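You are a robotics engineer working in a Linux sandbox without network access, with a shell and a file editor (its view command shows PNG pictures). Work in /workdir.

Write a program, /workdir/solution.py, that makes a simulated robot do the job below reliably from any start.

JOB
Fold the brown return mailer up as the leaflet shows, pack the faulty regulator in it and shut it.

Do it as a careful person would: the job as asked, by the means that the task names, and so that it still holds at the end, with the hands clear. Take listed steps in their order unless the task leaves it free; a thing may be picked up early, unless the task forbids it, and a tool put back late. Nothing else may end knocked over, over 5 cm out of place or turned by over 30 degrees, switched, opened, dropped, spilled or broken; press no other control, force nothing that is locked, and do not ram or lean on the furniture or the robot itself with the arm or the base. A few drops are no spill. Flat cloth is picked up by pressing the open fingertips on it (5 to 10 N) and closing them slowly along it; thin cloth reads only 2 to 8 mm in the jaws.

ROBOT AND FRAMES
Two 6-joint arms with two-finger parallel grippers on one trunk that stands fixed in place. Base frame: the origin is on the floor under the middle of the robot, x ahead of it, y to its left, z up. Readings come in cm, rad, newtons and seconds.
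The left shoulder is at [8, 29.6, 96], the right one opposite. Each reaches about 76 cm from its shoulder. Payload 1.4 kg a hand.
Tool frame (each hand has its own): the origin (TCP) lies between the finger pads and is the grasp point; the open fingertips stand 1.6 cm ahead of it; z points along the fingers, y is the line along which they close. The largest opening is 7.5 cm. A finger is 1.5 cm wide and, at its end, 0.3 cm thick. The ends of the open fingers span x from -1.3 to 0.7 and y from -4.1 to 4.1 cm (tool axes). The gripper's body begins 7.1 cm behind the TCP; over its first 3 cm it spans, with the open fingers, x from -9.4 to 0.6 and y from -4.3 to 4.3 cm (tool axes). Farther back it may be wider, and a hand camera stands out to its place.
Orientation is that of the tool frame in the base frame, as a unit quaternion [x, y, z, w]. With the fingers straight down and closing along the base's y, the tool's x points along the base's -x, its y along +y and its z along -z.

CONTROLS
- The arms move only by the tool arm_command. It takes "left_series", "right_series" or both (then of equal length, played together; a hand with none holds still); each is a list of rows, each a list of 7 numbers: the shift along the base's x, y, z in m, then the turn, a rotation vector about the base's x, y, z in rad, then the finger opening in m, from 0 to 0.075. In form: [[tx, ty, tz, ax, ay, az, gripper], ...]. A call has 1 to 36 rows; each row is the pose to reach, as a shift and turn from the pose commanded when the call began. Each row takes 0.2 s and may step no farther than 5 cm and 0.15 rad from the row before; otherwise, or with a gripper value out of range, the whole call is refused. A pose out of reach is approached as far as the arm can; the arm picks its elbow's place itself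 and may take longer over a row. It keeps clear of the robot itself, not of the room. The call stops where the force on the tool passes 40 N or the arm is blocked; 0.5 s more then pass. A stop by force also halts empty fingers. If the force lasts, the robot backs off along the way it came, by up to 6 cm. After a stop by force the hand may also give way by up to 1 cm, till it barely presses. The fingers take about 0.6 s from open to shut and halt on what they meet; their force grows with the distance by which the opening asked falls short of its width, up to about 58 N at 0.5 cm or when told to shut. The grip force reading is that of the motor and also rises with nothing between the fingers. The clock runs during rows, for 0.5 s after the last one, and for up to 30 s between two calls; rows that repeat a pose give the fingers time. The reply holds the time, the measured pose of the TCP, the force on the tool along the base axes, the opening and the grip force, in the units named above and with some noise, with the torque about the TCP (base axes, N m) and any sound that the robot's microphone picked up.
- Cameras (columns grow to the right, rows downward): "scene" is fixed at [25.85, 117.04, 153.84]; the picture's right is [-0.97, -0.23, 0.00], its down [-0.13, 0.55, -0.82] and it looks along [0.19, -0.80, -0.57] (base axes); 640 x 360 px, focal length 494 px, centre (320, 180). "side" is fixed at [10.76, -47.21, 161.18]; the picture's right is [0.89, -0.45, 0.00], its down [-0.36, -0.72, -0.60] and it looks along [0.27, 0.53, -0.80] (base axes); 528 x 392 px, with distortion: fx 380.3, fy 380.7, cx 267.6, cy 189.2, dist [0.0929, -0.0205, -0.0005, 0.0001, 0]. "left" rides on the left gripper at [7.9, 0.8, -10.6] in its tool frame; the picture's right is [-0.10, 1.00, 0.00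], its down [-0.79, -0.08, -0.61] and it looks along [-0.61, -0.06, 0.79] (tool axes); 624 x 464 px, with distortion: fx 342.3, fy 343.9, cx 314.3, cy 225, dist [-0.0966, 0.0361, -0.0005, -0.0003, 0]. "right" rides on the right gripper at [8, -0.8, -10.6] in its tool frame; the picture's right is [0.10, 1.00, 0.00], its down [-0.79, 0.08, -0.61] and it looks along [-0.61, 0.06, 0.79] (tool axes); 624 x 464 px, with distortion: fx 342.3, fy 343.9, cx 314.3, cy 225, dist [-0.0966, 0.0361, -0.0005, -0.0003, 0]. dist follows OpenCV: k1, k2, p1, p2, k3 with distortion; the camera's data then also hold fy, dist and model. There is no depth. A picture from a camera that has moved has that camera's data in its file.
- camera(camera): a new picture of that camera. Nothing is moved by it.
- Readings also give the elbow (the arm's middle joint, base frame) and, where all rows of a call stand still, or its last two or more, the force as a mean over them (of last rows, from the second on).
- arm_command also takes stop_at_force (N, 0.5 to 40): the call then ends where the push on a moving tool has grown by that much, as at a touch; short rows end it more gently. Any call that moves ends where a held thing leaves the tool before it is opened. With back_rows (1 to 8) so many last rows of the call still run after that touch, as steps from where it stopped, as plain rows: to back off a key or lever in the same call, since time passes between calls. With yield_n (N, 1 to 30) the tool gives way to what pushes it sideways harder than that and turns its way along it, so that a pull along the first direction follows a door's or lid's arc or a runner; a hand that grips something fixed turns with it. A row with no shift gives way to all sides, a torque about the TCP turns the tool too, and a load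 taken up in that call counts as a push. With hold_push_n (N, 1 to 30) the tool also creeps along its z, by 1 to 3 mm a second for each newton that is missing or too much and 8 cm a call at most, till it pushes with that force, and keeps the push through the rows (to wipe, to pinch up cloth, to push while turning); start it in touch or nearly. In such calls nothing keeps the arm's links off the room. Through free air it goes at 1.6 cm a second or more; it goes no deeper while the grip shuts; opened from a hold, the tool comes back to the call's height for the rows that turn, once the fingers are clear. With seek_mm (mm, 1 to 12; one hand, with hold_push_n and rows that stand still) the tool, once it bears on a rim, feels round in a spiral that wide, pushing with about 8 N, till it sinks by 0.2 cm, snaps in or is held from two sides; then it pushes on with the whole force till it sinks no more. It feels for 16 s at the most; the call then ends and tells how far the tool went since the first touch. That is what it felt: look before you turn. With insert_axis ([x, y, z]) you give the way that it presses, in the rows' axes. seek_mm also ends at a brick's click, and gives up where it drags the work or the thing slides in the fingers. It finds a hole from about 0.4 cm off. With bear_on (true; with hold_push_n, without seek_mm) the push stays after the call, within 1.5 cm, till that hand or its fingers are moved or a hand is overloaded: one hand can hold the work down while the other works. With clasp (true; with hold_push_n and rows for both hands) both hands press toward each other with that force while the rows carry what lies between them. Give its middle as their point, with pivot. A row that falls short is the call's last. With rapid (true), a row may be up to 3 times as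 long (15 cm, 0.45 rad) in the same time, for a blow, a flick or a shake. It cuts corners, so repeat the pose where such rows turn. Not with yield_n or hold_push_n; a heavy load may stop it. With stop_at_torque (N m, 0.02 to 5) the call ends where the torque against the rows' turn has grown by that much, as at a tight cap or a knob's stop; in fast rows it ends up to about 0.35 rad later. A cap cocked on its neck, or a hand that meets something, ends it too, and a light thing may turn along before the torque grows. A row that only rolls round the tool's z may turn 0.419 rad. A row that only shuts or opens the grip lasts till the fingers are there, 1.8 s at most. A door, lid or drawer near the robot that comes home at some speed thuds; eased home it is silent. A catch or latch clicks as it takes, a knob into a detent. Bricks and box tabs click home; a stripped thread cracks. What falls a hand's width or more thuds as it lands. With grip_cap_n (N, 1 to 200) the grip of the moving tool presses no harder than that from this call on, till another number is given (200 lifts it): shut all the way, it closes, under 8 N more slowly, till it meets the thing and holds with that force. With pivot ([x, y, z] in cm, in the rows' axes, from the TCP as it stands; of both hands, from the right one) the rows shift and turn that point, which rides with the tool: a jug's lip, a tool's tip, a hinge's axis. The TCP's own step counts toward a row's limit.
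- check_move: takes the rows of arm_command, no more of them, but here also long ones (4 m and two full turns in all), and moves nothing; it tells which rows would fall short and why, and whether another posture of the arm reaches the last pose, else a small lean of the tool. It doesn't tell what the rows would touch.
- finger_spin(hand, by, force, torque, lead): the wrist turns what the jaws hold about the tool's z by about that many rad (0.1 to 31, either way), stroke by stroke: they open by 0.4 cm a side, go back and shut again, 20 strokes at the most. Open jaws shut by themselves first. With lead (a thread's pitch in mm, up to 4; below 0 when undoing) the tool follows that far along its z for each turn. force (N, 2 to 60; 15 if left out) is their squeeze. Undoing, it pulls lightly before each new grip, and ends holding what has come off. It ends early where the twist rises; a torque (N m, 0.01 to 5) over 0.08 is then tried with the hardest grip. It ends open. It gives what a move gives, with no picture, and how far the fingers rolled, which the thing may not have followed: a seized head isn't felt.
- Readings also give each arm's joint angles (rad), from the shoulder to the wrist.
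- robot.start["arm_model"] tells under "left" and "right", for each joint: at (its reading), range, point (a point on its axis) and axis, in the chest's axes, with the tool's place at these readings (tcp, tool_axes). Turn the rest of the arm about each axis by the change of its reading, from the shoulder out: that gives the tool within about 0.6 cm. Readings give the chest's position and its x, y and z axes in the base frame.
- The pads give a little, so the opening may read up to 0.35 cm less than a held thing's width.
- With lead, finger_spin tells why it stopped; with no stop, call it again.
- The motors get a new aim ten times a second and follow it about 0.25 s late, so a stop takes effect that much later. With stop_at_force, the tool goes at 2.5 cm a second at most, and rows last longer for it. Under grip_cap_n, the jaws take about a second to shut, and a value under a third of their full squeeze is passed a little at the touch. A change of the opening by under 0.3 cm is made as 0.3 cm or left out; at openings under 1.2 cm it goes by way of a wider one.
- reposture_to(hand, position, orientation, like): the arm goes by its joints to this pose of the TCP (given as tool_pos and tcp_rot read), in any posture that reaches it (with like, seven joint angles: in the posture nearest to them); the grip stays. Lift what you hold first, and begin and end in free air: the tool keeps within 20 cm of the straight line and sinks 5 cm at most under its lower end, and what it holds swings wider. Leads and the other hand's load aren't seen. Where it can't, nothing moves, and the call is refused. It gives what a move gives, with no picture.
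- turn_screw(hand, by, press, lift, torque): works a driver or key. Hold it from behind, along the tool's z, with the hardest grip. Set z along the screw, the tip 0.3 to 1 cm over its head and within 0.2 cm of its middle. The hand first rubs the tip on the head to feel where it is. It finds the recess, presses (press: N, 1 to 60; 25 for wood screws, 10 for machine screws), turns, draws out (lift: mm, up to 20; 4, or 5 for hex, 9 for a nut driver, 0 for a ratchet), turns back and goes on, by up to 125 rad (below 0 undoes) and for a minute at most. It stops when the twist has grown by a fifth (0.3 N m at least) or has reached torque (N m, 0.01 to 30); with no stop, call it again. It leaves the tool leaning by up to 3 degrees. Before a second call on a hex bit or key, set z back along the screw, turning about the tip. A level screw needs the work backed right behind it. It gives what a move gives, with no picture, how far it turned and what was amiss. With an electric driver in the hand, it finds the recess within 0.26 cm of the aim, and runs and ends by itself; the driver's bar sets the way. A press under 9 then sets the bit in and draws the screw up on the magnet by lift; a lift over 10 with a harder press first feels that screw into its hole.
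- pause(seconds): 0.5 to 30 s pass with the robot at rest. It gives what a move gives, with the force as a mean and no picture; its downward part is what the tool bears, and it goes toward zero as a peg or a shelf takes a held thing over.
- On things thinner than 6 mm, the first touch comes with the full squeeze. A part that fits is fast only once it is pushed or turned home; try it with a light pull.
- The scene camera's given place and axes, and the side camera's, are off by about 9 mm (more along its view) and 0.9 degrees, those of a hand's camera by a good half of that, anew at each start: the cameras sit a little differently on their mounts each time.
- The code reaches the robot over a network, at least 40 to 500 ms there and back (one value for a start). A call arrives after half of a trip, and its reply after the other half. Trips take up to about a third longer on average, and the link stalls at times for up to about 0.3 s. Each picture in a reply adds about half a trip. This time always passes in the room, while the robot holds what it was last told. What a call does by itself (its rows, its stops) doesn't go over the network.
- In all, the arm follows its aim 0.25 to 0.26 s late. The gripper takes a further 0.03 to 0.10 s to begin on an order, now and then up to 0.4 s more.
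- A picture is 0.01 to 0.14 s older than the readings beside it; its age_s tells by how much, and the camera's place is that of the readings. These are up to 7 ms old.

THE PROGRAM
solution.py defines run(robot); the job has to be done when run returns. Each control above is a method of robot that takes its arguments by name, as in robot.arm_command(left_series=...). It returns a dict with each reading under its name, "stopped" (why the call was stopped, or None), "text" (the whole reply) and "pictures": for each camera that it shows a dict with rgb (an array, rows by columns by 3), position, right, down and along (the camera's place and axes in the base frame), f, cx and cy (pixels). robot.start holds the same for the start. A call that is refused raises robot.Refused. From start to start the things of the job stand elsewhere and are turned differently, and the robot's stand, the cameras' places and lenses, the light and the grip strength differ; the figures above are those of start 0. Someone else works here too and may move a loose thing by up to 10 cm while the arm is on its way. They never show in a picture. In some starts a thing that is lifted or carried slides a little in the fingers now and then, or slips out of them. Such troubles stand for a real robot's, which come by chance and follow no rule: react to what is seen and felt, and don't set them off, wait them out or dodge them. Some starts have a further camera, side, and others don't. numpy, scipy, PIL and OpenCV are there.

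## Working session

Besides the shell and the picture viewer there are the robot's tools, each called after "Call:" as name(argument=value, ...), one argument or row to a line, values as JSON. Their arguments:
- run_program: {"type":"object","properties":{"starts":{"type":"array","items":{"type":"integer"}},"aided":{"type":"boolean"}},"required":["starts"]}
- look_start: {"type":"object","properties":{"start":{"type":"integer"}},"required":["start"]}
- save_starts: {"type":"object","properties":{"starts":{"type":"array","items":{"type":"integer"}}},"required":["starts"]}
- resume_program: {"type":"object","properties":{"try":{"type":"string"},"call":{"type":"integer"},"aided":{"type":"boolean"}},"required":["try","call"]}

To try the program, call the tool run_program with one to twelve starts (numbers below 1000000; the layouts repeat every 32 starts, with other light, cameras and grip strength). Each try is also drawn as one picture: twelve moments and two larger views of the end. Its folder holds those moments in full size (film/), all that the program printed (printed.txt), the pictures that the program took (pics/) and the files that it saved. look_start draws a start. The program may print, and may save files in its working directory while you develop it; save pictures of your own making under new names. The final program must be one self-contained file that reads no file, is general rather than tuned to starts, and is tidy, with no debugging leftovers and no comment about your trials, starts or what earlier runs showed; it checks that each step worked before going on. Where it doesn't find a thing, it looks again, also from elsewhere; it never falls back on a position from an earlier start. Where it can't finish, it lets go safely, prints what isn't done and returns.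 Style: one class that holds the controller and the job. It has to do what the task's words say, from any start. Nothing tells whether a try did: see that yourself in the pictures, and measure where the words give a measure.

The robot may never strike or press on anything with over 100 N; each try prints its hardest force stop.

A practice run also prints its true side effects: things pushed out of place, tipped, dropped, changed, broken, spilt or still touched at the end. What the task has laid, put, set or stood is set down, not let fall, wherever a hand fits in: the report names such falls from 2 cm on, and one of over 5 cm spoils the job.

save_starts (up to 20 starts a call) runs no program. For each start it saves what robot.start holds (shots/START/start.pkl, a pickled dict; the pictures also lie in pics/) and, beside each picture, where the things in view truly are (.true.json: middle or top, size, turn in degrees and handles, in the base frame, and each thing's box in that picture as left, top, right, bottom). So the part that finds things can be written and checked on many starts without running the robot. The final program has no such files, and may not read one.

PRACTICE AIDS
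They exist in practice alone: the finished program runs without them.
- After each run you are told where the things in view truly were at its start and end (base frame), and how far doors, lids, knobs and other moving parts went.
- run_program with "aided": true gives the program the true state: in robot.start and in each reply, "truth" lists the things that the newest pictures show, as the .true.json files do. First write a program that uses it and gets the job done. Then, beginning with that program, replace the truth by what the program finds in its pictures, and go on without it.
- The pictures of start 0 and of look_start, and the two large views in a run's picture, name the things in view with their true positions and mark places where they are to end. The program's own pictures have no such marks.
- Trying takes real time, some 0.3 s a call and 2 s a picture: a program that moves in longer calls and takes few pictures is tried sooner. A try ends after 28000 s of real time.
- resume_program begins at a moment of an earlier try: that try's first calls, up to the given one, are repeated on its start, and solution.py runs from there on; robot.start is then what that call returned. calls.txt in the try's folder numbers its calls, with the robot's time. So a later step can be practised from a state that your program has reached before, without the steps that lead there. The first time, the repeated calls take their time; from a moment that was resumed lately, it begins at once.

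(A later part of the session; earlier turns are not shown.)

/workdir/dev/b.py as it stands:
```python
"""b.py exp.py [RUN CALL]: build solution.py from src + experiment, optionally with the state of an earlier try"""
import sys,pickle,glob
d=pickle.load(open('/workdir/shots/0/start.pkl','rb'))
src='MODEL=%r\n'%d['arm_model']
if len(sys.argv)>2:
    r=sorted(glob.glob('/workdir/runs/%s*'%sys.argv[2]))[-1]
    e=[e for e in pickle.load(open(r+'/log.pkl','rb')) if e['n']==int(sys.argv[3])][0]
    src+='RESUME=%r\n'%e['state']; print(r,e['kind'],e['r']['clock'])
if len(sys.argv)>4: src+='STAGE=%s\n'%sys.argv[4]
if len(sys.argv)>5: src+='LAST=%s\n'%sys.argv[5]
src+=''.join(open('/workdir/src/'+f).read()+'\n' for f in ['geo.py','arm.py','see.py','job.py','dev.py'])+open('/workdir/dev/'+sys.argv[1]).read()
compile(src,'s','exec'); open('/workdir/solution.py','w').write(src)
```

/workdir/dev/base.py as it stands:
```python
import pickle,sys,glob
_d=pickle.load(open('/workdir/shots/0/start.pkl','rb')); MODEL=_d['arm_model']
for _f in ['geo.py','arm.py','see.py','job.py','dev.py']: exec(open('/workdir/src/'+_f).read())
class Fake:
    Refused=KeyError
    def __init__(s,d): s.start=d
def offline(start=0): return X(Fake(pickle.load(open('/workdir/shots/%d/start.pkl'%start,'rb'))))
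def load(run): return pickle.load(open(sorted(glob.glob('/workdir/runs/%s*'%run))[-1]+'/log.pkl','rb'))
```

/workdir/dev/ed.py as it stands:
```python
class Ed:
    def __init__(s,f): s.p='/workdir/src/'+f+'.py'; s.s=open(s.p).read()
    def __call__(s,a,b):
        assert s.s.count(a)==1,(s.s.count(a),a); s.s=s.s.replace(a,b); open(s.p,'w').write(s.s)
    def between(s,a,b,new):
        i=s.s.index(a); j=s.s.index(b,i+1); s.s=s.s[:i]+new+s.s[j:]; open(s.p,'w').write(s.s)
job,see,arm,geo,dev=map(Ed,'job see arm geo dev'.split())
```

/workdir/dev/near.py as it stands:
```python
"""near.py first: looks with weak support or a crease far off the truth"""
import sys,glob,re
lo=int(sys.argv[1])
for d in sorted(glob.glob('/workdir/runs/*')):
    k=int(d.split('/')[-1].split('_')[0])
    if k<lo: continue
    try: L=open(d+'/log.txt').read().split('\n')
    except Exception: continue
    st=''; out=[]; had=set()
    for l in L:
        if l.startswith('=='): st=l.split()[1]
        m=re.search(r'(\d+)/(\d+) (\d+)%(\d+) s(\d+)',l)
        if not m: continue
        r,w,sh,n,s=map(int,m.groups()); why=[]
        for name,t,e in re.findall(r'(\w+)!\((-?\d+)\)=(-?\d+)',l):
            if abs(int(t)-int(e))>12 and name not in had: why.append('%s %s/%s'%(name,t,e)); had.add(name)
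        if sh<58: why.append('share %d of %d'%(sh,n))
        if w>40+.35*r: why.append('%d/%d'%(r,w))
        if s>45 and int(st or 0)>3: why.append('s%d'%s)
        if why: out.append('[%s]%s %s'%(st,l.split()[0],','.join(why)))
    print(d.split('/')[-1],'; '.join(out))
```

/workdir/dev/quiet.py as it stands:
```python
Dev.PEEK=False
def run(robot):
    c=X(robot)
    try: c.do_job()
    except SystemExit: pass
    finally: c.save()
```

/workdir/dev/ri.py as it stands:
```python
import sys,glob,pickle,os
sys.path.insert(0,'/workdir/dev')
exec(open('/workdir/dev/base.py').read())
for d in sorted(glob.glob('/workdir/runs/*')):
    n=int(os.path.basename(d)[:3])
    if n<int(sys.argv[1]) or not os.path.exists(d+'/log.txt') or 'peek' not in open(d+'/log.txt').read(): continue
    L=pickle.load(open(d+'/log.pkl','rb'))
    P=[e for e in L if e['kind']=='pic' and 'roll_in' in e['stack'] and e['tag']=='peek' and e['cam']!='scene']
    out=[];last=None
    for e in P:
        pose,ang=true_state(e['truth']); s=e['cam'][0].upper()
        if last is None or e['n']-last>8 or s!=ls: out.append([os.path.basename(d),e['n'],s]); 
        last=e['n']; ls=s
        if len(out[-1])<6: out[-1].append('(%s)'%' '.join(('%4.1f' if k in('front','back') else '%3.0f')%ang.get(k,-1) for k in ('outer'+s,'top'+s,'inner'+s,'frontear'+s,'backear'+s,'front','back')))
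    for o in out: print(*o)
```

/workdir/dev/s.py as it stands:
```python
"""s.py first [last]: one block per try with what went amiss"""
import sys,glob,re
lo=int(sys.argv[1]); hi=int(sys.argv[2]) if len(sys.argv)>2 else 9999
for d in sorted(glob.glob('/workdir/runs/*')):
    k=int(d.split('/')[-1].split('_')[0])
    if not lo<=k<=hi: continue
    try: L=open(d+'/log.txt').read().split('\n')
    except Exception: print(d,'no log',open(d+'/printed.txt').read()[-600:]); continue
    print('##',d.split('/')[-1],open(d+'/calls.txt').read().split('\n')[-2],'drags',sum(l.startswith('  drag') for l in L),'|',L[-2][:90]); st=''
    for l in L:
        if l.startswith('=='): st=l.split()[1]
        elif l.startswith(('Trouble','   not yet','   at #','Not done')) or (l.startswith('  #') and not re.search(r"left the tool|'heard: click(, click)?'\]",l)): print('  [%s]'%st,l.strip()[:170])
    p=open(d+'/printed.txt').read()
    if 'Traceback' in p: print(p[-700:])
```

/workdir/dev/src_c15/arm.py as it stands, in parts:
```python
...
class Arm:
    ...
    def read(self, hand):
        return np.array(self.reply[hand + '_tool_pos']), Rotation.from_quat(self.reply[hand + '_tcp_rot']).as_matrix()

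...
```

```bash
cd /workdir; python3 dev/s.py 118; python3 dev/ri.py 118; python3 dev/near.py 118 | tail -30 | cut -c1-170
```

```text
## 118_start128 420 1178.3 s arm_command drags 1 | The regulator is packed and the mailer is shut.
  [17] not yet folding the crease "wingR" [78]
## 118_start129 471 1227.5 s arm_command drags 5 | The regulator is packed and the mailer is shut.
  [13] #326 ['heard: click, click', 'stopped in row 3 (left hand): the force on the tool passed its limit at 41 N (the readings are from after the ']
  [13] Trouble while rolling in a side wall: stopped in row 3 (left hand): the force on the tool passed its limit at 41 N (the readings are from after the stop); the commanded p
  [13] at #326 <lambda>>lock_side>roll_in>move>go
## 118_start131 432 1083.4 s arm_command drags 4 | The regulator is packed and the mailer is shut.
## 118_start132 412 994.3 s arm_command drags 1 | The regulator is packed and the mailer is shut.
## 118_start133 417 1015.1 s arm_command drags 2 | The regulator is packed and the mailer is shut.
## 118_start135 415 1149.2 s arm_command drags 2 | The regulator is packed and the mailer is shut.
118_start128 221 R ( 89  98  41  91  90 89.5 89.8) ( 90  71 109  90  90 89.5 89.7) ( 90  71 109  90  90 89.3 89.3)
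118_start128 270 L ( 90  99  41  94  90 89.7 89.0) ( 90  69 111  90  90 89.7 89.0) ( 90  80 100  90  90 89.6 89.1)
118_start129 269 R ( 89  98  40  90  89 89.5 90.1) ( 90  71 109  90  90 89.4 90.1) ( 90  70 110  90  90 89.4 89.1)
118_start129 318 L ( 90  98  39  93  90 89.5 88.3) ( 90  72 108  90  90 89.4 88.3) ( 90  70 110  90  90 89.2 88.3)
118_start131 257 R ( 89  98  39  91  91 89.9 91.0) ( 90  68 112  90  90 89.8 90.9) ( 90  80 100  90  90 89.8 90.3)
118_start131 292 L ( 90  98  41  92  90 89.3 90.2) ( 90  69 111  90  90 89.2 90.2) ( 90  80 100  90  90 89.0 90.2)
118_start132 221 R ( 90  99  39  90  90 89.6 89.9) ( 90  70 110  90  90 89.6 89.5) ( 90  70 110  90  90 89.7 89.2)
118_start132 267 L ( 90  99  41  93  90 90.0 88.3) ( 90  70 110  90  90 90.0 88.3) ( 90  75 105  90  90 89.8 88.5)
118_start133 233 R ( 90  99  37  90  90 89.9 89.6) ( 90  70 110  90  90 89.8 89.6) ( 90  74 107  90  90 90.0 88.9)
118_start133 272 L ( 90  98  40  94  90 89.7 89.0) ( 90  69 111  90  90 89.6 89.0) ( 90  74 106  90  90 89.4 89.0)
118_start135 233 R ( 90  99  37  90  90 88.8 89.2) ( 90  70 110  90  90 88.8 89.2) ( 90  73 107  90  90 88.8 88.1)
118_start135 273 L ( 90  98  41  94  90 90.1 88.4) ( 90  72 108  90  90 90.0 88.4) ( 90  81 100  90  90 89.8 89.2)
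118_start128 [8]#145 backearL -20/-33
118_start129 [13]#341 topL 81/94,innerL 98/69
118_start131 
118_start132 
118_start133 
118_start135 
```

```bash
cd /workdir && W=200 bash dev/l.sh 118_start129 13 13 | tail -22; cat dev/sl.py; python3 dev/sl.py 108 118 | cut -c1-200; sed -n 183,262p src/arm.py
```

```text
== 13 rolling in a side wall 296
#299 l (44.2 10.7 -83) err(0.1 0.2 0.4) tuck 24 | front=89 1001/12 87%257 s4 
#303 r (44.1 10.3 -83) err(0.0 -0.2 0.1)  |  942/1 80%160 s5 
   pinch 0.24
#308 l (43.9 10.5 -83) err(-0.2 0.0 0.2) back 88 |  845/3 86%286 s8 f0.42
#311 l (44.1 10.6 -83) err(-0.0 0.1 -0.3)  |  545/2 92%276 s10 
   tipped 5.0 {'innerL': 76.8, 'innerR': 76.9}
#318 peek l  outerL 90 topL 98 innerL 39 F [-0.44 -0.35  4.3 ] w 3.72
#320 peek l  topL 72 innerL 108 frontearL 90 F [1.37 0.55 3.  ] w 0.93
#323 peek l   F [-2.31 -6.98 19.3 ] w 0.87
#325 peek l   F [-1.2  -7.81 29.  ] w 0.87
  #326 ['heard: click, click', 'stopped in row 3 (left hand): the force on the tool passed its limit at 41 N (the readings are from after the ']
Trouble while rolling in a side wall: stopped in row 3 (left hand): the force on the tool passed its limit at 41 N (the readings are from after the stop); the commanded pose is now the measured one
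   at #326 <lambda>>lock_side>roll_in>move>go
#332 r (44.0 10.5 -83) err(0.0 -0.1 -0.2) topL 81 innerL 98 | front=90 topL!(81)=89 innerL!(98)=89 961/15 75%227 s2 
#337 l (44.1 10.9 -83) err(0.1 0.3 -0.1)  | outerL=88 topL=79 innerL=94 763/0 86%384 s5 f0.72
#341 l (43.8 10.7 -83) err(-0.2 0.1 0.0)  | outerL=89 topL!(81)=94 innerL!(98)=69 632/9 87%365 s2 f0.57
#344 l (43.9 10.7 -84) err(-0.1 0.1 -0.4)  | topL!(81)=94 innerL!(98)=70 1140/4 88%251 s2 
#347 peek l  topL 94 innerL 86 F [ 0.16 -3.04 21.1 ] w 0.0
exec(open('/workdir/dev/base.py').read())
import os
for d in sorted(glob.glob('/workdir/runs/*_start*')):
    nm=d.split('/')[-1]
    if not int(sys.argv[1])<=int(nm[:3])<=int(sys.argv[2]) or not os.path.exists(d+'/log.pkl'): continue
    L=pickle.load(open(d+'/log.pkl','rb')); out={12:'',13:''}
    for e in L:
        if e['kind']=='move' and e['stack'][2]=='roll_in':
            st=pickle.loads(e['state']); s=st['stage']; h='right' if s==12 else 'left'; r=e['r']
            if st['opening'][h]<0.95 or r['stopped']:
                if r[h+'_width']>.45: out[s]+=' %.0f/%.0f/%.0f%s%s'%(r[h+'_contact_force'][2],r[h+'_grip_force'],100*r[h+'_width'],'*'*sum(l.count('click') for l in r['text'].splitlines() if l.startswith('heard')),'!' if r['stopped'] else '')
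    if out[12]: builtins.print(nm[9:],out[12],' |',out[13])
108  5/29/87 -3/10/90 8/10/92 13/11/92**  |  4/12/90 -2/32/90 22/33/90 35/33/90**
109  4/8/92 -0/31/88 14/31/88**  |  6/13/91 -8/6/94 12/7/95**
110  2/8/90 -8/32/90**  |  -3/7/93 -9/32/86 21/32/86 26/32/90 35/34/90**
111  4/18/89 0/34/86 12/34/86 21/34/87 26/34/87 -0/32/89**  |  7/23/88 -3/8/92 15/14/93**
112  5/50/84 -8/34/86 13/34/86 21/34/86 27/34/86 -0/37/88**  |  1/13/90 -9/7/92 11/8/96**
134  7/9/98 -1/31/89**  |  8/11/92 -10/30/89**
119  4/27/87 0/8/90 11/10/93**  |  2/18/90 -9/8/93 6/9/93 12/9/93**
122  9/24/88 -8/8/90 8/10/92 17/15/90**  |  12/20/88 -2/34/88**
126  5/22/87 -0/8/90 9/9/93**  |  6/24/87 0/12/96 15/12/96 19/27/87 27/29/90**
130  6/44/87 -9/10/92 7/10/92 15/11/94**  |  12/9/100 -8/6/94 8/6/95**
140  5/40/85 -6/11/92 9/11/92 15/12/95**  |  1/20/88 -3/8/92 13/8/95**
143  3/36/87 -0/11/92 11/10/92**  |  15/27/87 -2/8/92 16/12/97**
113  10/12/96 0/1/100! 5/3/96**  |  2/43/84 -10/6/96 9/7/96 9/6/96**
114  5/12/92 -7/6/95**  |  2/24/88 -1/57/88**!
115  8/8/97 0/9/97 12/9/97 12/10/101 14/10/101 -1/5/94 7/6/94**  |  7/42/86 0/50/86! 26/50/86 18/50/86**!
116  7/26/88 -0/55/87**!  |  4/13/90 -9/7/93 10/7/93**
117  7/39/87 -1/4/112! 12/8/96**  |  9/22/87 -0/7/96! 10/7/96**
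118  5/17/89 -1/6/93 12/7/96**  |  2/18/89 -2/50/85! 18/50/85 29/51/85 16/50/85! -1/7/93**
120  8/18/90 -0/7/93 12/8/96**  |  2/6/93 -9/22/90 12/23/90 27/24/90**
121  6/12/92 -9/32/86 10/32/86 18/32/86 24/33/86 0/33/86 15/33/86 23/34/86 28/34/86 -9/9/92 5/9/92 12/11/92**  |  14/22/89 -1/29/89 25/30/89**
123  3/19/88 0/6/92 9/7/94**  |  4/8/94 -10/29/90**
124  9/37/88 -0/11/93 13/12/95**  |  4/11/90 -3/33/88 25/33/88 32/35/90**
125  -1/21/88 -8/6/92 7/6/92 8/6/92 8/7/92 -7/13/88 12/12/88 15/14/88 17/14/92 -8/36/85 12/37/85 20/36/85 28/37/85 -8/39/85 11/39/85 22/39/85 27/40/85 0/10/88 -8/32/85 8/32/85 20/32/85 27/32/85 -8/10/
127  6/25/90 1/9/95**  |  1/27/88 -2/9/93 14/11/95**
125  0/41/85 -8/8/92 10/9/92 11/10/92 11/9/92 -9/13/88 5/14/88 13/13/88 17/14/92 -9/22/88 5/23/88 13/22/88 21/23/88 -8/34/85 10/34/85 21/34/85 27/35/85  | 
125  1/11/88 -8/33/85 12/33/85 22/33/85 28/33/85 -7/34/85 11/35/85 20/35/85 27/35/85 -7/10/88 11/10/88 12/10/92 12/11/92 -10/14/88 6/14/88 16/14/88 17/15/92 -2/11/88 -9/24/88 7/23/85 19/24/88 25/24/88
125  6/10/92 -0/32/88**  |  4/7/92**
128  5/11/91 0/34/86 10/35/86 18/35/86 23/35/86 0/38/86 12/38/86 19/38/86 24/38/86 -3/11/91 16/34/89**  |  7/24/89 -1/9/91 14/33/89**
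129  3/10/90 -2/32/87 11/32/87 20/31/87 26/32/87 -1/33/87 11/32/87 21/33/87 26/33/87 -1/10/93 10/11/93**  |  3/7/93 -1/31/87 19/31/87 29/32/87 16/32/90**!
131  10/29/86 -1/9/91 10/10/94**  |  10/20/89 -8/7/91 11/9/94**
132  3/8/92 -8/33/86 9/33/86 18/32/86 24/32/86 0/34/88 15/35/88 23/34/88 28/34/88**  |  6/48/85 -7/33/86 14/33/88 26/33/88 34/34/90**
133  6/49/85 -6/27/88 11/27/88 20/27/88 25/28/90**  |  9/23/88 -9/9/91 7/10/93 18/15/91**
135  3/48/84 -6/34/86 9/34/86 18/34/86 24/34/86 -7/34/89**  |  6/12/91 -1/6/91 10/8/94**
    def call(self, control, **arguments):
        self.reply = {**self.reply, **getattr(self.robot, control)(**arguments)}
        self.clicks += sum(line.count('click') for line in self.reply['text'].splitlines() if line.startswith('heard'))
        self.note(control, arguments)  # DEV

    def wait(self, seconds):
        self.call('pause', seconds=seconds)

    def rows(self, hand, way, step, turn):
        """The way in short steps, shorter where the elbow has to hurry, resting at the corners, which the trailing arm would cut."""
        (p0, R0), g0, rows, pace = self.aim[hand], self.opening[hand], [], np.zeros(3)
        for p1, R1, g1 in way:
            p1, R1, g1 = p0 if p1 is None else p1, R0 if R1 is None else R1, g0 if g1 is None else g1
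            swing = logr(R1 @ R0.T)
            crook = abs(self.inverse(hand, p1, R1)[0][2] - self.inverse(hand, p0, R0)[0][2])
            count = int(np.ceil(max(1, np.linalg.norm(p1 - p0) / step, 20 * crook / step, np.linalg.norm(swing) / turn)))
            before, pace = pace, (p1 - p0) / count
            speeds = np.linalg.norm([before, pace], axis=1)
            if speeds.min() > 0.5 and before @ pace < 0.75 * speeds.prod():
                rows += [(p0, R0, g0)] * 2
            rows += [(p0 + (p1 - p0) * s, rotv(swing * s) @ R0, g0 + (g1 - g0) * s) for s in np.arange(1, count + 1) / count]
            p0, R0, g0 = p1, R1, g1
        return rows

    def go(self, ways, step=3.0, turn=0.13, carrying=False, **options):
        """Lead each hand through its list of (place, turn, opening); card that slips off a finger is no reason to stop."""
        series = {hand: self.rows(hand, way, step, turn) for hand, way in ways.items()}
        count = max(map(len, series.values()))
        series = {hand: [rows[int(np.ceil((i + 1) * len(rows) / count)) - 1] for i in range(count)] for hand, rows in series.items()}
        for first in range(0, count, 36):
            call = {}
            for hand, rows in series.items():
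                p0, R0 = self.aim[hand]
                call[hand + '_series'] = [[*((p - p0) / 100).tolist(), *logr(R @ R0.T).tolist(), float(np.clip(g, 0, 7.5)) / 100]
                                          for p, R, g in rows[first:first + 36]]
            self.call('arm_command', **call, **options)
            stopped = self.reply['stopped'] or ''
            short = stopped or 'out of reach' in self.reply['text']
            wanted = {hand: series[hand][first:] if hand in series else [(*self.aim[hand], self.opening[hand])] for hand in HANDS}
            for hand in HANDS:
                if hand in series and not short:
                    p, R, self.opening[hand] = wanted[hand][:36][-1]
                    self.aim[hand] = p, R
                elif hand in series or stopped:
                    self.aim[hand], self.opening[hand] = self.read(hand), self.reply[hand + '_width']
                    self.adrift.add(hand)
            self.restate()  # DEV
            if 'left the tool' in stopped and not carrying:
                row = int(re.search(r'row (\d+)', stopped)[1])
                return self.go({hand: way[row:] or way[-1:] for hand, way in wanted.items()}, step + 0.1, turn + 0.005, **options)
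            if short:
                raise Hitch(stopped or 'a hand fell short of its aim')

    def move(self, hand, *way, **options):
        self.go({hand: way}, **options)

    def insist(self, hand, pose, most=1.5):
        """Make up for what the soft joints give under load, by no more than so far."""
        begin = self.aim[hand][0]
        for _ in range(3):
            p, R = self.tool(hand)
            miss = pose.place - p - R @ pose.point
            if np.linalg.norm(miss) < 0.15:
                return
            shift = self.aim[hand][0] + miss - begin
            self.move(hand, (begin + shift * min(1, most / np.linalg.norm(shift)), None, None))

    def travel(self, hand, target, **options):
        """Go to the target round whatever is in the way. After a stop, the commanded pose is named anew there."""
        p, R, opening = target
        opening = self.opening[hand] if opening is None else opening
        stations, way = self.route(hand, self.inverse(hand, p, R)[0] + self.x[OFFSET[hand]], max(opening, self.opening[hand])), []
        for a, b in zip(stations, stations[1:]):
            fine = [self.forward(hand, q)[:2] for q in np.linspace(a, b, 12)]
            need = max(max(np.linalg.norm(u[0] - v[0]) / 4, np.linalg.norm(logr(u[1] @ v[1].T)) / 0.125) for u, v in zip(fine, fine[1:]))
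            way += [(*self.forward(hand, q)[:2], None) for q in np.linspace(a, b, int(11 * need) + 2)[1:]]
        way = [(p1, R1, None if i < 2 else opening) for i, (p1, R1, _) in enumerate(way[:-1])] + [(p, R, opening)]
        self.move(hand, *way, step=4.5, turn=0.14, **options)
        if hand in self.adrift:
            self.call('reposture_to', hand=hand, position=p.tolist(), orientation=Rotation.from_matrix(R).as_quat().tolist(),
```

```bash
cd /workdir && cat > /tmp/e.py <<'E'
exec(open('/workdir/dev/ed.py').read())
job("""        for opening in (0.8, 0.7, 0.8, 0.7):
""","""        for opening, hardest in [(0.8, 20)] * 5 + [(0.8, 60), (0.7, 60)]:
""")
job("""            for command in slide:
                if self.clicks < 2:
""","""            for command in slide:
                if self.clicks < 2 and self.reply[hand + '_grip_force'] < hardest:
""")
job("""        \"\"\"Get under a side, raise it, roll its inner wall over the ears and stroke that down till the tabs click.\"\"\"
""","""        \"\"\"Get under a side, raise it, roll its inner wall over the ears and stroke that down, in a light pinch, till the tabs click.\"\"\"
""")
E
python3 /tmp/e.py && python3 dev/b.py quiet.py
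```

```text
(no output)
```

Call:
run_program(
  starts=[136,137,138,139,141,142],
  aided=true,
)

```text
start 136: the program ran to its end; ended at 1042 s after 383 calls; force stops 0; side effects: none; picture: runs/119_start136/film.png
truly, at the start (base frame, cm): brown return mailer middle [53.7, 15.4, 74.1], turned 26.0 degrees; faulty regulator middle [60.4, -29.6, 76.0], turned -99.0 degrees; brown return mailer inside top [53.5, 15.8, 74.3], turned 26.0 degrees; brown return mailer left back ear middle [39.8, 17.7, 74.1], turned to 0.0 degrees (shut 90.0, open 0.0); brown return mailer left lid wing middle [37.3, 25.9, 74.1], turned to 0.0 degrees (shut 90.0, open 0.0); brown return mailer left wall top middle [40.2, 8.9, 74.1], turned to -0.0 degrees (shut 90.0, open 0.0); brown return mailer left inner wall middle [37.6, 7.6, 74.1], turned to -0.0 degrees (shut 90.0, open 0.0); brown return mailer left outer wall middle [42.9, 10.2, 74.1], turned to -0.0 degrees (shut 90.0, open 0.0); brown return mailer back wall middle [50.1, 22.9, 74.1], turned to -0.0 degrees (shut 90.0, open 0.0); brown return mailer lid middle [46.5, 30.2, 74.1], turned to -0.0 degrees (shut 90.0, open 0.0); brown return mailer left front ear middle [47.0, 3.1, 74.1], turned to -0.0 degrees (shut 90.0, open 0.0); brown return mailer tuck flap middle [43.1, 37.2, 74.1], turned to -0.0 degrees (shut 90.0, open 0.0); brown return mailer front wall middle [57.3, 8.0, 74.1], turned to 0.0 degrees (shut 90.0, open 0.0); brown return mailer right lid wing middle [55.5, 34.8, 74.1], turned to 0.0 degrees (shut 90.0, open 0.0); brown return mailer right back ear middle [60.4, 27.8, 74.1], turned to 0.0 degrees (shut 90.0, open 0.0); brown return mailer right outer wall middle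 [64.5, 20.7, 74.1], turned to -0.0 degrees (shut 90.0, open 0.0)
truly, at the end (base frame, cm): brown return mailer middle [45.9, 11.4, 74.1], turned -94.0 degrees; faulty regulator middle [46.4, 11.0, 75.9], turned -93.0 degrees; brown return mailer inside top [46.3, 11.4, 74.3], turned -94.0 degrees; brown return mailer left front ear middle [43.4, 20.7, 76.7], turned to 89.5 degrees (shut 90.0, open 0.0); brown return mailer left wall top middle [46.6, 20.4, 79.4], turned to 92.3 degrees (shut 90.0, open 0.0); brown return mailer left outer wall middle [46.6, 20.8, 76.8], turned to 89.5 degrees (shut 90.0, open 0.0); brown return mailer left inner wall middle [46.5, 20.0, 76.8], turned to 86.9 degrees (shut 90.0, open 0.0); brown return mailer left lid wing middle [46.5, 19.6, 77.3], turned to 90.1 degrees (shut 90.0, open 0.0); regulator tray middle [60.4, -29.2, 74.7], turned -99.0 degrees; brown return mailer left back ear middle [49.7, 20.2, 76.6], turned to 89.5 degrees (shut 90.0, open 0.0); brown return mailer front wall middle [40.2, 11.9, 76.8], turned to 89.1 degrees (shut 90.0, open 0.0); brown return mailer tuck flap middle [40.5, 11.8, 76.7], turned to 88.5 degrees (shut 90.0, open 0.0); brown return mailer lid middle [45.9, 11.4, 79.2], turned to 91.0 degrees (shut 90.0, open 0.0)
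truly, parts that move: brown return mailer left back ear turns from 90 (shut) to 0 (open) degrees: 0 at the start, -60 to 150.7 on the way, 89.5 at the end; brown return mailer left lid wing turns from 90 (shut) to 0 (open) degrees: 0 at the start, 0 to 157.2 on the way, 90.1 at the end; brown return mailer left wall top turns from 90 (shut) to 0 (open) degrees: -0 at the start, -0.1 to 98.2 on the way, 92.3 at the end; brown return mailer left inner wall turns from 90 (shut) to 0 (open) degrees: -0 at the start, -0 to 108.2 on the way, 86.9 at the end; brown return mailer left outer wall turns from 90 (shut) to 0 (open) degrees: -0 at the start, -0.3 to 90.5 on the way, 89.5 at the end; brown return mailer back wall turns from 90 (shut) to 0 (open) degrees: -0 at the start, -0.1 to 155 on the way, 91.4 at the end; brown return mailer lid turns from 90 (shut) to 0 (open) degrees: -0 at the start, -16.9 to 91 on the way, 91 at the end; brown return mailer left front ear turns from 90 (shut) to 0 (open) degrees: -0 at the start, -0 to 163.4 on the way, 89.5 at the end
20 383 The regulator is packed and the mailer is shut.

start 137: the program ran to its end; ended at 1128 s after 407 calls; force stops 0; side effects: none; picture: runs/119_start137/film.png
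truly, at the start (base frame, cm): brown return mailer middle [48.3, 3.3, 74.1], turned -52.0 degrees; faulty regulator middle [40.3, -33.1, 76.0], turned -159.0 degrees; brown return mailer inside top [48.6, 3.5, 74.3], turned -52.0 degrees; brown return mailer left front ear middle [34.8, 7.2, 74.1], turned to -0.0 degrees (shut 90.0, open 0.0); brown return mailer left inner wall middle [37.2, 17.4, 74.1], turned to 0.0 degrees (shut 90.0, open 0.0); brown return mailer left wall top middle [39.0, 15.1, 74.1], turned to 0.0 degrees (shut 90.0, open 0.0); brown return mailer left outer wall middle [40.8, 12.7, 74.1], turned to -0.0 degrees (shut 90.0, open 0.0); brown return mailer front wall middle [41.8, -1.8, 74.1], turned to 0.0 degrees (shut 90.0, open 0.0); brown return mailer left back ear middle [47.6, 17.4, 74.1], turned to 0.0 degrees (shut 90.0, open 0.0); brown return mailer back wall middle [54.8, 8.4, 74.1], turned to -0.0 degrees (shut 90.0, open 0.0); regulator tray middle [40.7, -33.0, 74.7], turned -159.0 degrees; brown return mailer left lid wing middle [55.0, 21.5, 74.1], turned to 0.0 degrees (shut 90.0, open 0.0); brown return mailer right front ear middle [48.9, -10.8, 74.1], turned to -0.0 degrees (shut 90.0, open 0.0); brown return mailer lid middle [61.2, 13.5, 74.1], turned to -0.0 degrees (shut 90.0, open 0.0); brown return mailer right outer wall middle [55.7, -6.1, 74.1], turned to -0.0 degrees (shut 90.0, open 0.0); brown return mailer right back ear middle [61.8, -0.6, 74.1], turned to 0.0 degrees (shut 90.0, open 0.0)
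truly, at the end (base frame, cm): brown return mailer middle [41.3, 11.1, 74.1], turned -87.0 degrees; faulty regulator middle [41.6, 10.5, 75.9], turned -86.0 degrees; brown return mailer inside top [41.7, 11.2, 74.3], turned -87.0 degrees; regulator tray middle [40.7, -33.0, 74.7], turned -159.0 degrees; brown return mailer left wall top middle [40.7, 20.1, 79.5], turned to 90.5 degrees (shut 90.0, open 0.0); brown return mailer left front ear middle [37.5, 19.9, 76.7], turned to 89.5 degrees (shut 90.0, open 0.0); brown return mailer left outer wall middle [40.7, 20.5, 76.8], turned to 89.5 degrees (shut 90.0, open 0.0); brown return mailer left inner wall middle [40.8, 19.8, 76.8], turned to 88.7 degrees (shut 90.0, open 0.0); brown return mailer left lid wing middle [40.8, 19.2, 77.3], turned to 93.1 degrees (shut 90.0, open 0.0); brown return mailer left back ear middle [43.9, 20.3, 76.6], turned to 89.5 degrees (shut 90.0, open 0.0); brown return mailer lid middle [41.3, 11.1, 79.2], turned to 91.0 degrees (shut 90.0, open 0.0); brown return mailer front wall middle [35.6, 10.8, 76.8], turned to 89.1 degrees (shut 90.0, open 0.0); brown return mailer tuck flap middle [35.9, 10.8, 76.7], turned to 88.5 degrees (shut 90.0, open 0.0); brown return mailer back wall middle [46.8, 11.5, 76.8], turned to 91.4 degrees (shut 90.0, open 0.0)
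truly, parts that move: brown return mailer left front ear turns from 90 (shut) to 0 (open) degrees: -0 at the start, -0.1 to 164.8 on the way, 89.5 at the end; brown return mailer left inner wall turns from 90 (shut) to 0 (open) degrees: 0 at the start, 0 to 111.8 on the way, 88.7 at the end; brown return mailer left wall top turns from 90 (shut) to 0 (open) degrees: 0 at the start, -0.1 to 99 on the way, 90.5 at the end; brown return mailer left outer wall turns from 90 (shut) to 0 (open) degrees: -0 at the start, -0 to 90.5 on the way, 89.5 at the end; brown return mailer front wall turns from 90 (shut) to 0 (open) degrees: 0 at the start, 0 to 99.9 on the way, 89.1 at the end; brown return mailer left back ear turns from 90 (shut) to 0 (open) degrees: 0 at the start, -46 to 147.1 on the way, 89.5 at the end; brown return mailer back wall turns from 90 (shut) to 0 (open) degrees: -0 at the start, -0.1 to 151 on the way, 91.4 at the end; brown return mailer left lid wing turns from 90 (shut) to 0 (open) degrees: 0 at the start, 0 to 156.5 on the way, 93.1 at the end
20 407 The regulator is packed and the mailer is shut.

start 138: the program ran to its end; ended at 1146 s after 400 calls; force stops 0; side effects: none; picture: runs/119_start138/film.png
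truly, at the start (base frame, cm): brown return mailer middle [33.7, 23.0, 74.1], turned -105.0 degrees; faulty regulator middle [50.1, -14.2, 76.0], turned 149.0 degrees; brown return mailer inside top [34.1, 22.9, 74.3], turned -105.0 degrees; brown return mailer left front ear middle [28.7, 36.1, 74.1], turned to -0.0 degrees (shut 90.0, open 0.0); brown return mailer left outer wall middle [36.7, 34.6, 74.1], turned to -0.0 degrees (shut 90.0, open 0.0); brown return mailer left wall top middle [37.5, 37.5, 74.1], turned to 0.0 degrees (shut 90.0, open 0.0); brown return mailer left inner wall middle [38.2, 40.3, 74.1], turned to 0.0 degrees (shut 90.0, open 0.0); brown return mailer front wall middle [25.7, 25.1, 74.1], turned to 0.0 degrees (shut 90.0, open 0.0); brown return mailer left back ear middle [44.5, 32.0, 74.1], turned to 0.0 degrees (shut 90.0, open 0.0); brown return mailer back wall middle [41.7, 20.8, 74.1], turned to -0.0 degrees (shut 90.0, open 0.0); brown return mailer left lid wing middle [52.3, 28.5, 74.1], turned to 0.0 degrees (shut 90.0, open 0.0); brown return mailer right front ear middle [22.9, 13.9, 74.1], turned to -0.0 degrees (shut 90.0, open 0.0); brown return mailer right outer wall middle [30.6, 11.4, 74.1], turned to -0.0 degrees (shut 90.0, open 0.0); brown return mailer lid middle [49.6, 18.8, 74.1], turned to -0.0 degrees (shut 90.0, open 0.0); brown return mailer right back ear middle [38.7, 9.8, 74.1], turned to 0.0 degrees (shut 90.0, open 0.0); brown return mailer right wall top middle [29.9, 8.5, 74.1], turned to 0.0 degrees (shut 90.0, open 0.0)
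truly, at the end (base frame, cm): brown return mailer middle [39.8, 11.5, 74.1], turned -87.0 degrees; faulty regulator middle [40.1, 10.4, 75.9], turned -86.0 degrees; brown return mailer inside top [40.2, 11.5, 74.3], turned -87.0 degrees; brown return mailer left wall top middle [39.4, 20.5, 79.4], turned to 91.9 degrees (shut 90.0, open 0.0); brown return mailer left front ear middle [36.2, 20.4, 76.7], turned to 89.5 degrees (shut 90.0, open 0.0); brown return mailer left outer wall middle [39.4, 20.9, 76.8], turned to 89.5 degrees (shut 90.0, open 0.0); brown return mailer left inner wall middle [39.4, 20.2, 76.8], turned to 87.3 degrees (shut 90.0, open 0.0); brown return mailer left lid wing middle [39.4, 19.7, 77.3], turned to 91.8 degrees (shut 90.0, open 0.0); brown return mailer left back ear middle [42.5, 20.7, 76.6], turned to 89.5 degrees (shut 90.0, open 0.0); regulator tray middle [50.4, -14.4, 74.7], turned 149.0 degrees; brown return mailer lid middle [39.8, 11.5, 79.2], turned to 91.1 degrees (shut 90.0, open 0.0); brown return mailer front wall middle [34.1, 11.3, 76.8], turned to 89.1 degrees (shut 90.0, open 0.0); brown return mailer tuck flap middle [34.4, 11.3, 76.7], turned to 88.4 degrees (shut 90.0, open 0.0); brown return mailer back wall middle [45.4, 11.8, 76.8], turned to 91.3 degrees (shut 90.0, open 0.0)
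truly, parts that move: brown return mailer left front ear turns from 90 (shut) to 0 (open) degrees: -0 at the start, -0 to 167.4 on the way, 89.5 at the end; brown return mailer left outer wall turns from 90 (shut) to 0 (open) degrees: -0 at the start, -0 to 90.5 on the way, 89.5 at the end; brown return mailer left wall top turns from 90 (shut) to 0 (open) degrees: 0 at the start, 0 to 98.2 on the way, 91.9 at the end; brown return mailer left inner wall turns from 90 (shut) to 0 (open) degrees: 0 at the start, 0 to 105 on the way, 87.3 at the end; brown return mailer front wall turns from 90 (shut) to 0 (open) degrees: 0 at the start, 0 to 95.2 on the way, 89.1 at the end; brown return mailer left back ear turns from 90 (shut) to 0 (open) degrees: 0 at the start, -58 to 145.7 on the way, 89.5 at the end; brown return mailer back wall turns from 90 (shut) to 0 (open) degrees: -0 at the start, -0.1 to 154.4 on the way, 91.3 at the end; brown return mailer left lid wing turns from 90 (shut) to 0 (open) degrees: 0 at the start, 0 to 154.5 on the way, 91.8 at the end
20 400 The regulator is packed and the mailer is shut.

start 139: the program ran to its end; ended at 1212 s after 410 calls; force stops 0; side effects: none; picture: runs/119_start139/film.png
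truly, at the start (base frame, cm): brown return mailer middle [45.9, 22.5, 74.1], turned -142.0 degrees; faulty regulator middle [48.7, -15.6, 76.0], turned 88.0 degrees; brown return mailer inside top [46.1, 22.2, 74.3], turned -142.0 degrees; brown return mailer right front ear middle [31.8, 22.0, 74.1], turned to -0.0 degrees (shut 90.0, open 0.0); brown return mailer right outer wall middle [36.3, 15.2, 74.1], turned to -0.0 degrees (shut 90.0, open 0.0); brown return mailer front wall middle [40.8, 29.1, 74.1], turned to 0.0 degrees (shut 90.0, open 0.0); brown return mailer right wall top middle [34.0, 13.4, 74.1], turned to 0.0 degrees (shut 90.0, open 0.0); brown return mailer right inner wall middle [31.7, 11.6, 74.1], turned to 0.0 degrees (shut 90.0, open 0.0); brown return mailer right back ear middle [41.8, 9.1, 74.1], turned to 0.0 degrees (shut 90.0, open 0.0); brown return mailer back wall middle [50.9, 16.0, 74.1], turned to -0.0 degrees (shut 90.0, open 0.0); brown return mailer left front ear middle [50.0, 36.0, 74.1], turned to -0.0 degrees (shut 90.0, open 0.0); brown return mailer left outer wall middle [55.4, 29.9, 74.1], turned to -0.0 degrees (shut 90.0, open 0.0); brown return mailer right lid wing middle [47.9, 3.2, 74.1], turned to 0.0 degrees (shut 90.0, open 0.0); regulator tray middle [48.7, -16.0, 74.7], turned 88.0 degrees; brown return mailer left wall top middle [57.7, 31.7, 74.1], turned to 0.0 degrees (shut 90.0, open 0.0); brown return mailer lid middle [55.9, 9.5, 74.1], turned to -0.0 degrees (shut 90.0, open 0.0)
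truly, at the end (base frame, cm): brown return mailer middle [39.6, 11.5, 74.1], turned -87.0 degrees; faulty regulator middle [40.0, 11.8, 75.9], turned 93.0 degrees; brown return mailer inside top [40.0, 11.6, 74.3], turned -87.0 degrees; brown return mailer left wall top middle [39.2, 20.6, 79.4], turned to 92.4 degrees (shut 90.0, open 0.0); brown return mailer left front ear middle [36.0, 20.4, 76.7], turned to 89.5 degrees (shut 90.0, open 0.0); brown return mailer left outer wall middle [39.2, 20.9, 76.8], turned to 89.5 degrees (shut 90.0, open 0.0); brown return mailer left inner wall middle [39.2, 20.2, 76.8], turned to 86.9 degrees (shut 90.0, open 0.0); brown return mailer left lid wing middle [39.2, 19.7, 77.3], turned to 92.2 degrees (shut 90.0, open 0.0); brown return mailer left back ear middle [42.3, 20.7, 76.6], turned to 89.5 degrees (shut 90.0, open 0.0); regulator tray middle [48.7, -16.0, 74.7], turned 88.0 degrees; brown return mailer lid middle [39.7, 11.5, 79.2], turned to 91.1 degrees (shut 90.0, open 0.0); brown return mailer front wall middle [34.0, 11.3, 76.8], turned to 89.1 degrees (shut 90.0, open 0.0); brown return mailer tuck flap middle [34.3, 11.3, 76.7], turned to 88.5 degrees (shut 90.0, open 0.0); brown return mailer back wall middle [45.2, 11.8, 76.8], turned to 91.4 degrees (shut 90.0, open 0.0)
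truly, parts that move: brown return mailer right front ear turns from 90 (shut) to 0 (open) degrees: -0 at the start, -0 to 154.3 on the way, 89.5 at the end; brown return mailer right outer wall turns from 90 (shut) to 0 (open) degrees: -0 at the start, -0 to 90.5 on the way, 89.5 at the end; brown return mailer front wall turns from 90 (shut) to 0 (open) degrees: 0 at the start, 0 to 100.7 on the way, 89.1 at the end; brown return mailer right wall top turns from 90 (shut) to 0 (open) degrees: 0 at the start, -0.1 to 99.3 on the way, 91.6 at the end; brown return mailer right inner wall turns from 90 (shut) to 0 (open) degrees: 0 at the start, 0 to 110.1 on the way, 87.6 at the end; brown return mailer right back ear turns from 90 (shut) to 0 (open) degrees: 0 at the start, -51.1 to 151.2 on the way, 89.5 at the end; brown return mailer back wall turns from 90 (shut) to 0 (open) degrees: -0 at the start, -0.1 to 152.4 on the way, 91.4 at the end; brown return mailer left front ear turns from 90 (shut) to 0 (open) degrees: -0 at the start, -0 to 166.8 on the way, 89.5 at the end
20 410 The regulator is packed and the mailer is shut.

start 141: the program ran to its end; ended at 1051 s after 373 calls; force stops 0; side effects: none; picture: runs/119_start141/film.png
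truly, at the start (base frame, cm): brown return mailer middle [38.5, 23.9, 74.1], turned -32.0 degrees; faulty regulator middle [43.9, -10.5, 76.0], turned 131.0 degrees; brown return mailer inside top [38.7, 24.2, 74.3], turned -32.0 degrees; brown return mailer left outer wall middle [28.4, 30.3, 74.1], turned to -0.0 degrees (shut 90.0, open 0.0); brown return mailer left front ear middle [24.5, 23.1, 74.1], turned to -0.0 degrees (shut 90.0, open 0.0); brown return mailer left wall top middle [25.8, 31.8, 74.1], turned to 0.0 degrees (shut 90.0, open 0.0); brown return mailer left inner wall middle [23.3, 33.4, 74.1], turned to 0.0 degrees (shut 90.0, open 0.0); brown return mailer front wall middle [34.1, 16.9, 74.1], turned to 0.0 degrees (shut 90.0, open 0.0); brown return mailer left back ear middle [33.2, 36.9, 74.1], turned to 0.0 degrees (shut 90.0, open 0.0); brown return mailer back wall middle [42.9, 30.9, 74.1], turned to -0.0 degrees (shut 90.0, open 0.0); brown return mailer right front ear middle [43.9, 10.9, 74.1], turned to -0.0 degrees (shut 90.0, open 0.0); brown return mailer left lid wing middle [38.8, 43.3, 74.1], turned to 0.0 degrees (shut 90.0, open 0.0); regulator tray middle [44.1, -10.8, 74.7], turned 131.0 degrees; brown return mailer right outer wall middle [48.7, 17.5, 74.1], turned to -0.0 degrees (shut 90.0, open 0.0); brown return mailer lid middle [47.3, 37.8, 74.1], turned to -0.0 degrees (shut 90.0, open 0.0); brown return mailer right back ear middle [52.6, 24.7, 74.1], turned to 0.0 degrees (shut 90.0, open 0.0)
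truly, at the end (base frame, cm): brown return mailer middle [40.5, 11.0, 74.1], turned -88.0 degrees; brown return mailer left wall top middle [40.2, 20.0, 79.4], turned to 92.4 degrees (shut 90.0, open 0.0); brown return mailer left front ear middle [37.0, 19.9, 76.7], turned to 89.5 degrees (shut 90.0, open 0.0); brown return mailer left outer wall middle [40.2, 20.3, 76.8], turned to 89.5 degrees (shut 90.0, open 0.0); brown return mailer left inner wall middle [40.2, 19.6, 76.8], turned to 86.9 degrees (shut 90.0, open 0.0); brown return mailer left lid wing middle [40.2, 19.1, 77.3], turned to 92.3 degrees (shut 90.0, open 0.0); brown return mailer left back ear middle [43.3, 20.1, 76.6], turned to 89.5 degrees (shut 90.0, open 0.0); regulator tray middle [44.1, -10.8, 74.7], turned 131.0 degrees; brown return mailer lid middle [40.6, 11.0, 79.2], turned to 91.0 degrees (shut 90.0, open 0.0); brown return mailer front wall middle [34.8, 10.8, 76.8], turned to 89.1 degrees (shut 90.0, open 0.0); brown return mailer tuck flap middle [35.1, 10.8, 76.7], turned to 88.5 degrees (shut 90.0, open 0.0); brown return mailer back wall middle [46.1, 11.2, 76.8], turned to 91.4 degrees (shut 90.0, open 0.0)
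truly, parts that move: brown return mailer left outer wall turns from 90 (shut) to 0 (open) degrees: -0 at the start, -0 to 90.5 on the way, 89.5 at the end; brown return mailer left front ear turns from 90 (shut) to 0 (open) degrees: -0 at the start, -0 to 167.4 on the way, 89.5 at the end; brown return mailer left wall top turns from 90 (shut) to 0 (open) degrees: 0 at the start, 0 to 98.4 on the way, 92.4 at the end; brown return mailer left inner wall turns from 90 (shut) to 0 (open) degrees: 0 at the start, 0 to 110.4 on the way, 86.9 at the end; brown return mailer front wall turns from 90 (shut) to 0 (open) degrees: 0 at the start, 0 to 94 on the way, 89.1 at the end; brown return mailer left back ear turns from 90 (shut) to 0 (open) degrees: 0 at the start, -62.3 to 148.7 on the way, 89.5 at the end; brown return mailer back wall turns from 90 (shut) to 0 (open) degrees: -0 at the start, -0 to 155.8 on the way, 91.4 at the end; brown return mailer right front ear turns from 90 (shut) to 0 (open) degrees: -0 at the start, -0 to 155.1 on the way, 89.5 at the end
20 373 The regulator is packed and the mailer is shut.

start 142: the program ran to its end; ended at 1105 s after 396 calls; force stops 0; side effects: none; picture: runs/119_start142/film.png
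truly, at the start (base frame, cm): brown return mailer middle [37.8, 19.0, 74.1], turned -108.0 degrees; faulty regulator middle [43.5, -23.0, 76.0], turned 97.0 degrees; brown return mailer inside top [38.1, 18.8, 74.3], turned -108.0 degrees; brown return mailer front wall middle [29.9, 21.5, 74.1], turned to 0.0 degrees (shut 90.0, open 0.0); brown return mailer left front ear middle [33.5, 32.4, 74.1], turned to -0.0 degrees (shut 90.0, open 0.0); brown return mailer left outer wall middle [41.4, 30.4, 74.1], turned to -0.0 degrees (shut 90.0, open 0.0); brown return mailer right front ear middle [26.5, 10.5, 74.1], turned to -0.0 degrees (shut 90.0, open 0.0); brown return mailer back wall middle [45.7, 16.4, 74.1], turned to -0.0 degrees (shut 90.0, open 0.0); brown return mailer right outer wall middle [34.1, 7.5, 74.1], turned to -0.0 degrees (shut 90.0, open 0.0); brown return mailer left wall top middle [42.3, 33.2, 74.1], turned to 0.0 degrees (shut 90.0, open 0.0); regulator tray middle [43.5, -23.4, 74.7], turned 97.0 degrees; brown return mailer left back ear middle [49.0, 27.4, 74.1], turned to 0.0 degrees (shut 90.0, open 0.0); brown return mailer left inner wall middle [43.2, 36.0, 74.1], turned to 0.0 degrees (shut 90.0, open 0.0); brown return mailer right wall top middle [33.2, 4.7, 74.1], turned to 0.0 degrees (shut 90.0, open 0.0); brown return mailer right back ear middle [42.1, 5.6, 74.1], turned to 0.0 degrees (shut 90.0, open 0.0); brown return mailer right inner wall middle [32.3, 1.9, 74.1], turned to 0.0 degrees (shut 90.0, open 0.0)
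truly, at the end (base frame, cm): brown return mailer middle [41.8, 12.0, 74.1], turned -86.0 degrees; faulty regulator middle [42.1, 12.3, 75.9], turned 95.0 degrees; brown return mailer inside top [42.2, 12.0, 74.3], turned -86.0 degrees; regulator tray middle [43.5, -23.4, 74.7], turned 97.0 degrees; brown return mailer left wall top middle [41.1, 21.0, 79.4], turned to 92.0 degrees (shut 90.0, open 0.0); brown return mailer left front ear middle [37.9, 20.7, 76.7], turned to 89.5 degrees (shut 90.0, open 0.0); brown return mailer left outer wall middle [41.1, 21.3, 76.8], turned to 89.5 degrees (shut 90.0, open 0.0); brown return mailer left inner wall middle [41.1, 20.6, 76.8], turned to 87.2 degrees (shut 90.0, open 0.0); brown return mailer left lid wing middle [41.1, 20.1, 77.3], turned to 92.1 degrees (shut 90.0, open 0.0); brown return mailer left back ear middle [44.2, 21.2, 76.6], turned to 89.5 degrees (shut 90.0, open 0.0); brown return mailer lid middle [41.8, 12.0, 79.2], turned to 91.0 degrees (shut 90.0, open 0.0); brown return mailer front wall middle [36.1, 11.6, 76.8], turned to 89.1 degrees (shut 90.0, open 0.0); brown return mailer tuck flap middle [36.4, 11.6, 76.7], turned to 88.5 degrees (shut 90.0, open 0.0); brown return mailer back wall middle [47.3, 12.4, 76.8], turned to 91.4 degrees (shut 90.0, open 0.0)
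truly, parts that move: brown return mailer front wall turns from 90 (shut) to 0 (open) degrees: 0 at the start, 0 to 94.7 on the way, 89.1 at the end; brown return mailer left front ear turns from 90 (shut) to 0 (open) degrees: -0 at the start, -0 to 162.5 on the way, 89.5 at the end; brown return mailer left outer wall turns from 90 (shut) to 0 (open) degrees: -0 at the start, -0 to 90.5 on the way, 89.5 at the end; brown return mailer right front ear turns from 90 (shut) to 0 (open) degrees: -0 at the start, -0 to 152.2 on the way, 89.5 at the end; brown return mailer back wall turns from 90 (shut) to 0 (open) degrees: -0 at the start, -0 to 151.3 on the way, 91.4 at the end; brown return mailer right outer wall turns from 90 (shut) to 0 (open) degrees: -0 at the start, -0.1 to 90.5 on the way, 89.5 at the end; brown return mailer left wall top turns from 90 (shut) to 0 (open) degrees: 0 at the start, 0 to 98.3 on the way, 92 at the end; brown return mailer left back ear turns from 90 (shut) to 0 (open) degrees: 0 at the start, -47 to 146.8 on the way, 89.5 at the end
20 396 The regulator is packed and the mailer is shut.
```

```bash
cd /workdir; python3 dev/s.py 119; python3 dev/sl.py 119 119 | cut -c1-200; python3 dev/near.py 119 | tail -30 | cut -c1-170
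```

```text
## 119_start136 383 1042.2 s arm_command drags 2 | The regulator is packed and the mailer is shut.
## 119_start137 407 1127.4 s arm_command drags 3 | The regulator is packed and the mailer is shut.
## 119_start138 400 1145.5 s arm_command drags 3 | The regulator is packed and the mailer is shut.
## 119_start139 410 1212.0 s arm_command drags 4 | The regulator is packed and the mailer is shut.
## 119_start141 373 1051.1 s arm_command drags 1 | The regulator is packed and the mailer is shut.
## 119_start142 396 1105.3 s arm_command drags 3 | The regulator is packed and the mailer is shut.
136  7/40/85 -0/12/92 13/12/93**  |  10/41/85 -1/12/93 18/12/94**
137  4/21/90 -8/7/94**  |  9/28/87 -9/8/92 10/10/94**
138  8/20/90 -0/7/93 12/31/90**  |  12/12/93 -10/30/90 -1/34/90**
139  9/10/101 -1/6/92 9/7/95**  |  5/8/92 -8/31/90**
141  5/14/90 0/32/87 0/9/90 16/12/93**  |  7/45/87 -1/30/90 1/8/93**
142  4/20/88 -6/7/92 10/9/94**  |  10/19/88 -9/8/92 11/9/94**
119_start136 
119_start137 
119_start138 
119_start139 
119_start141 
119_start142 
```

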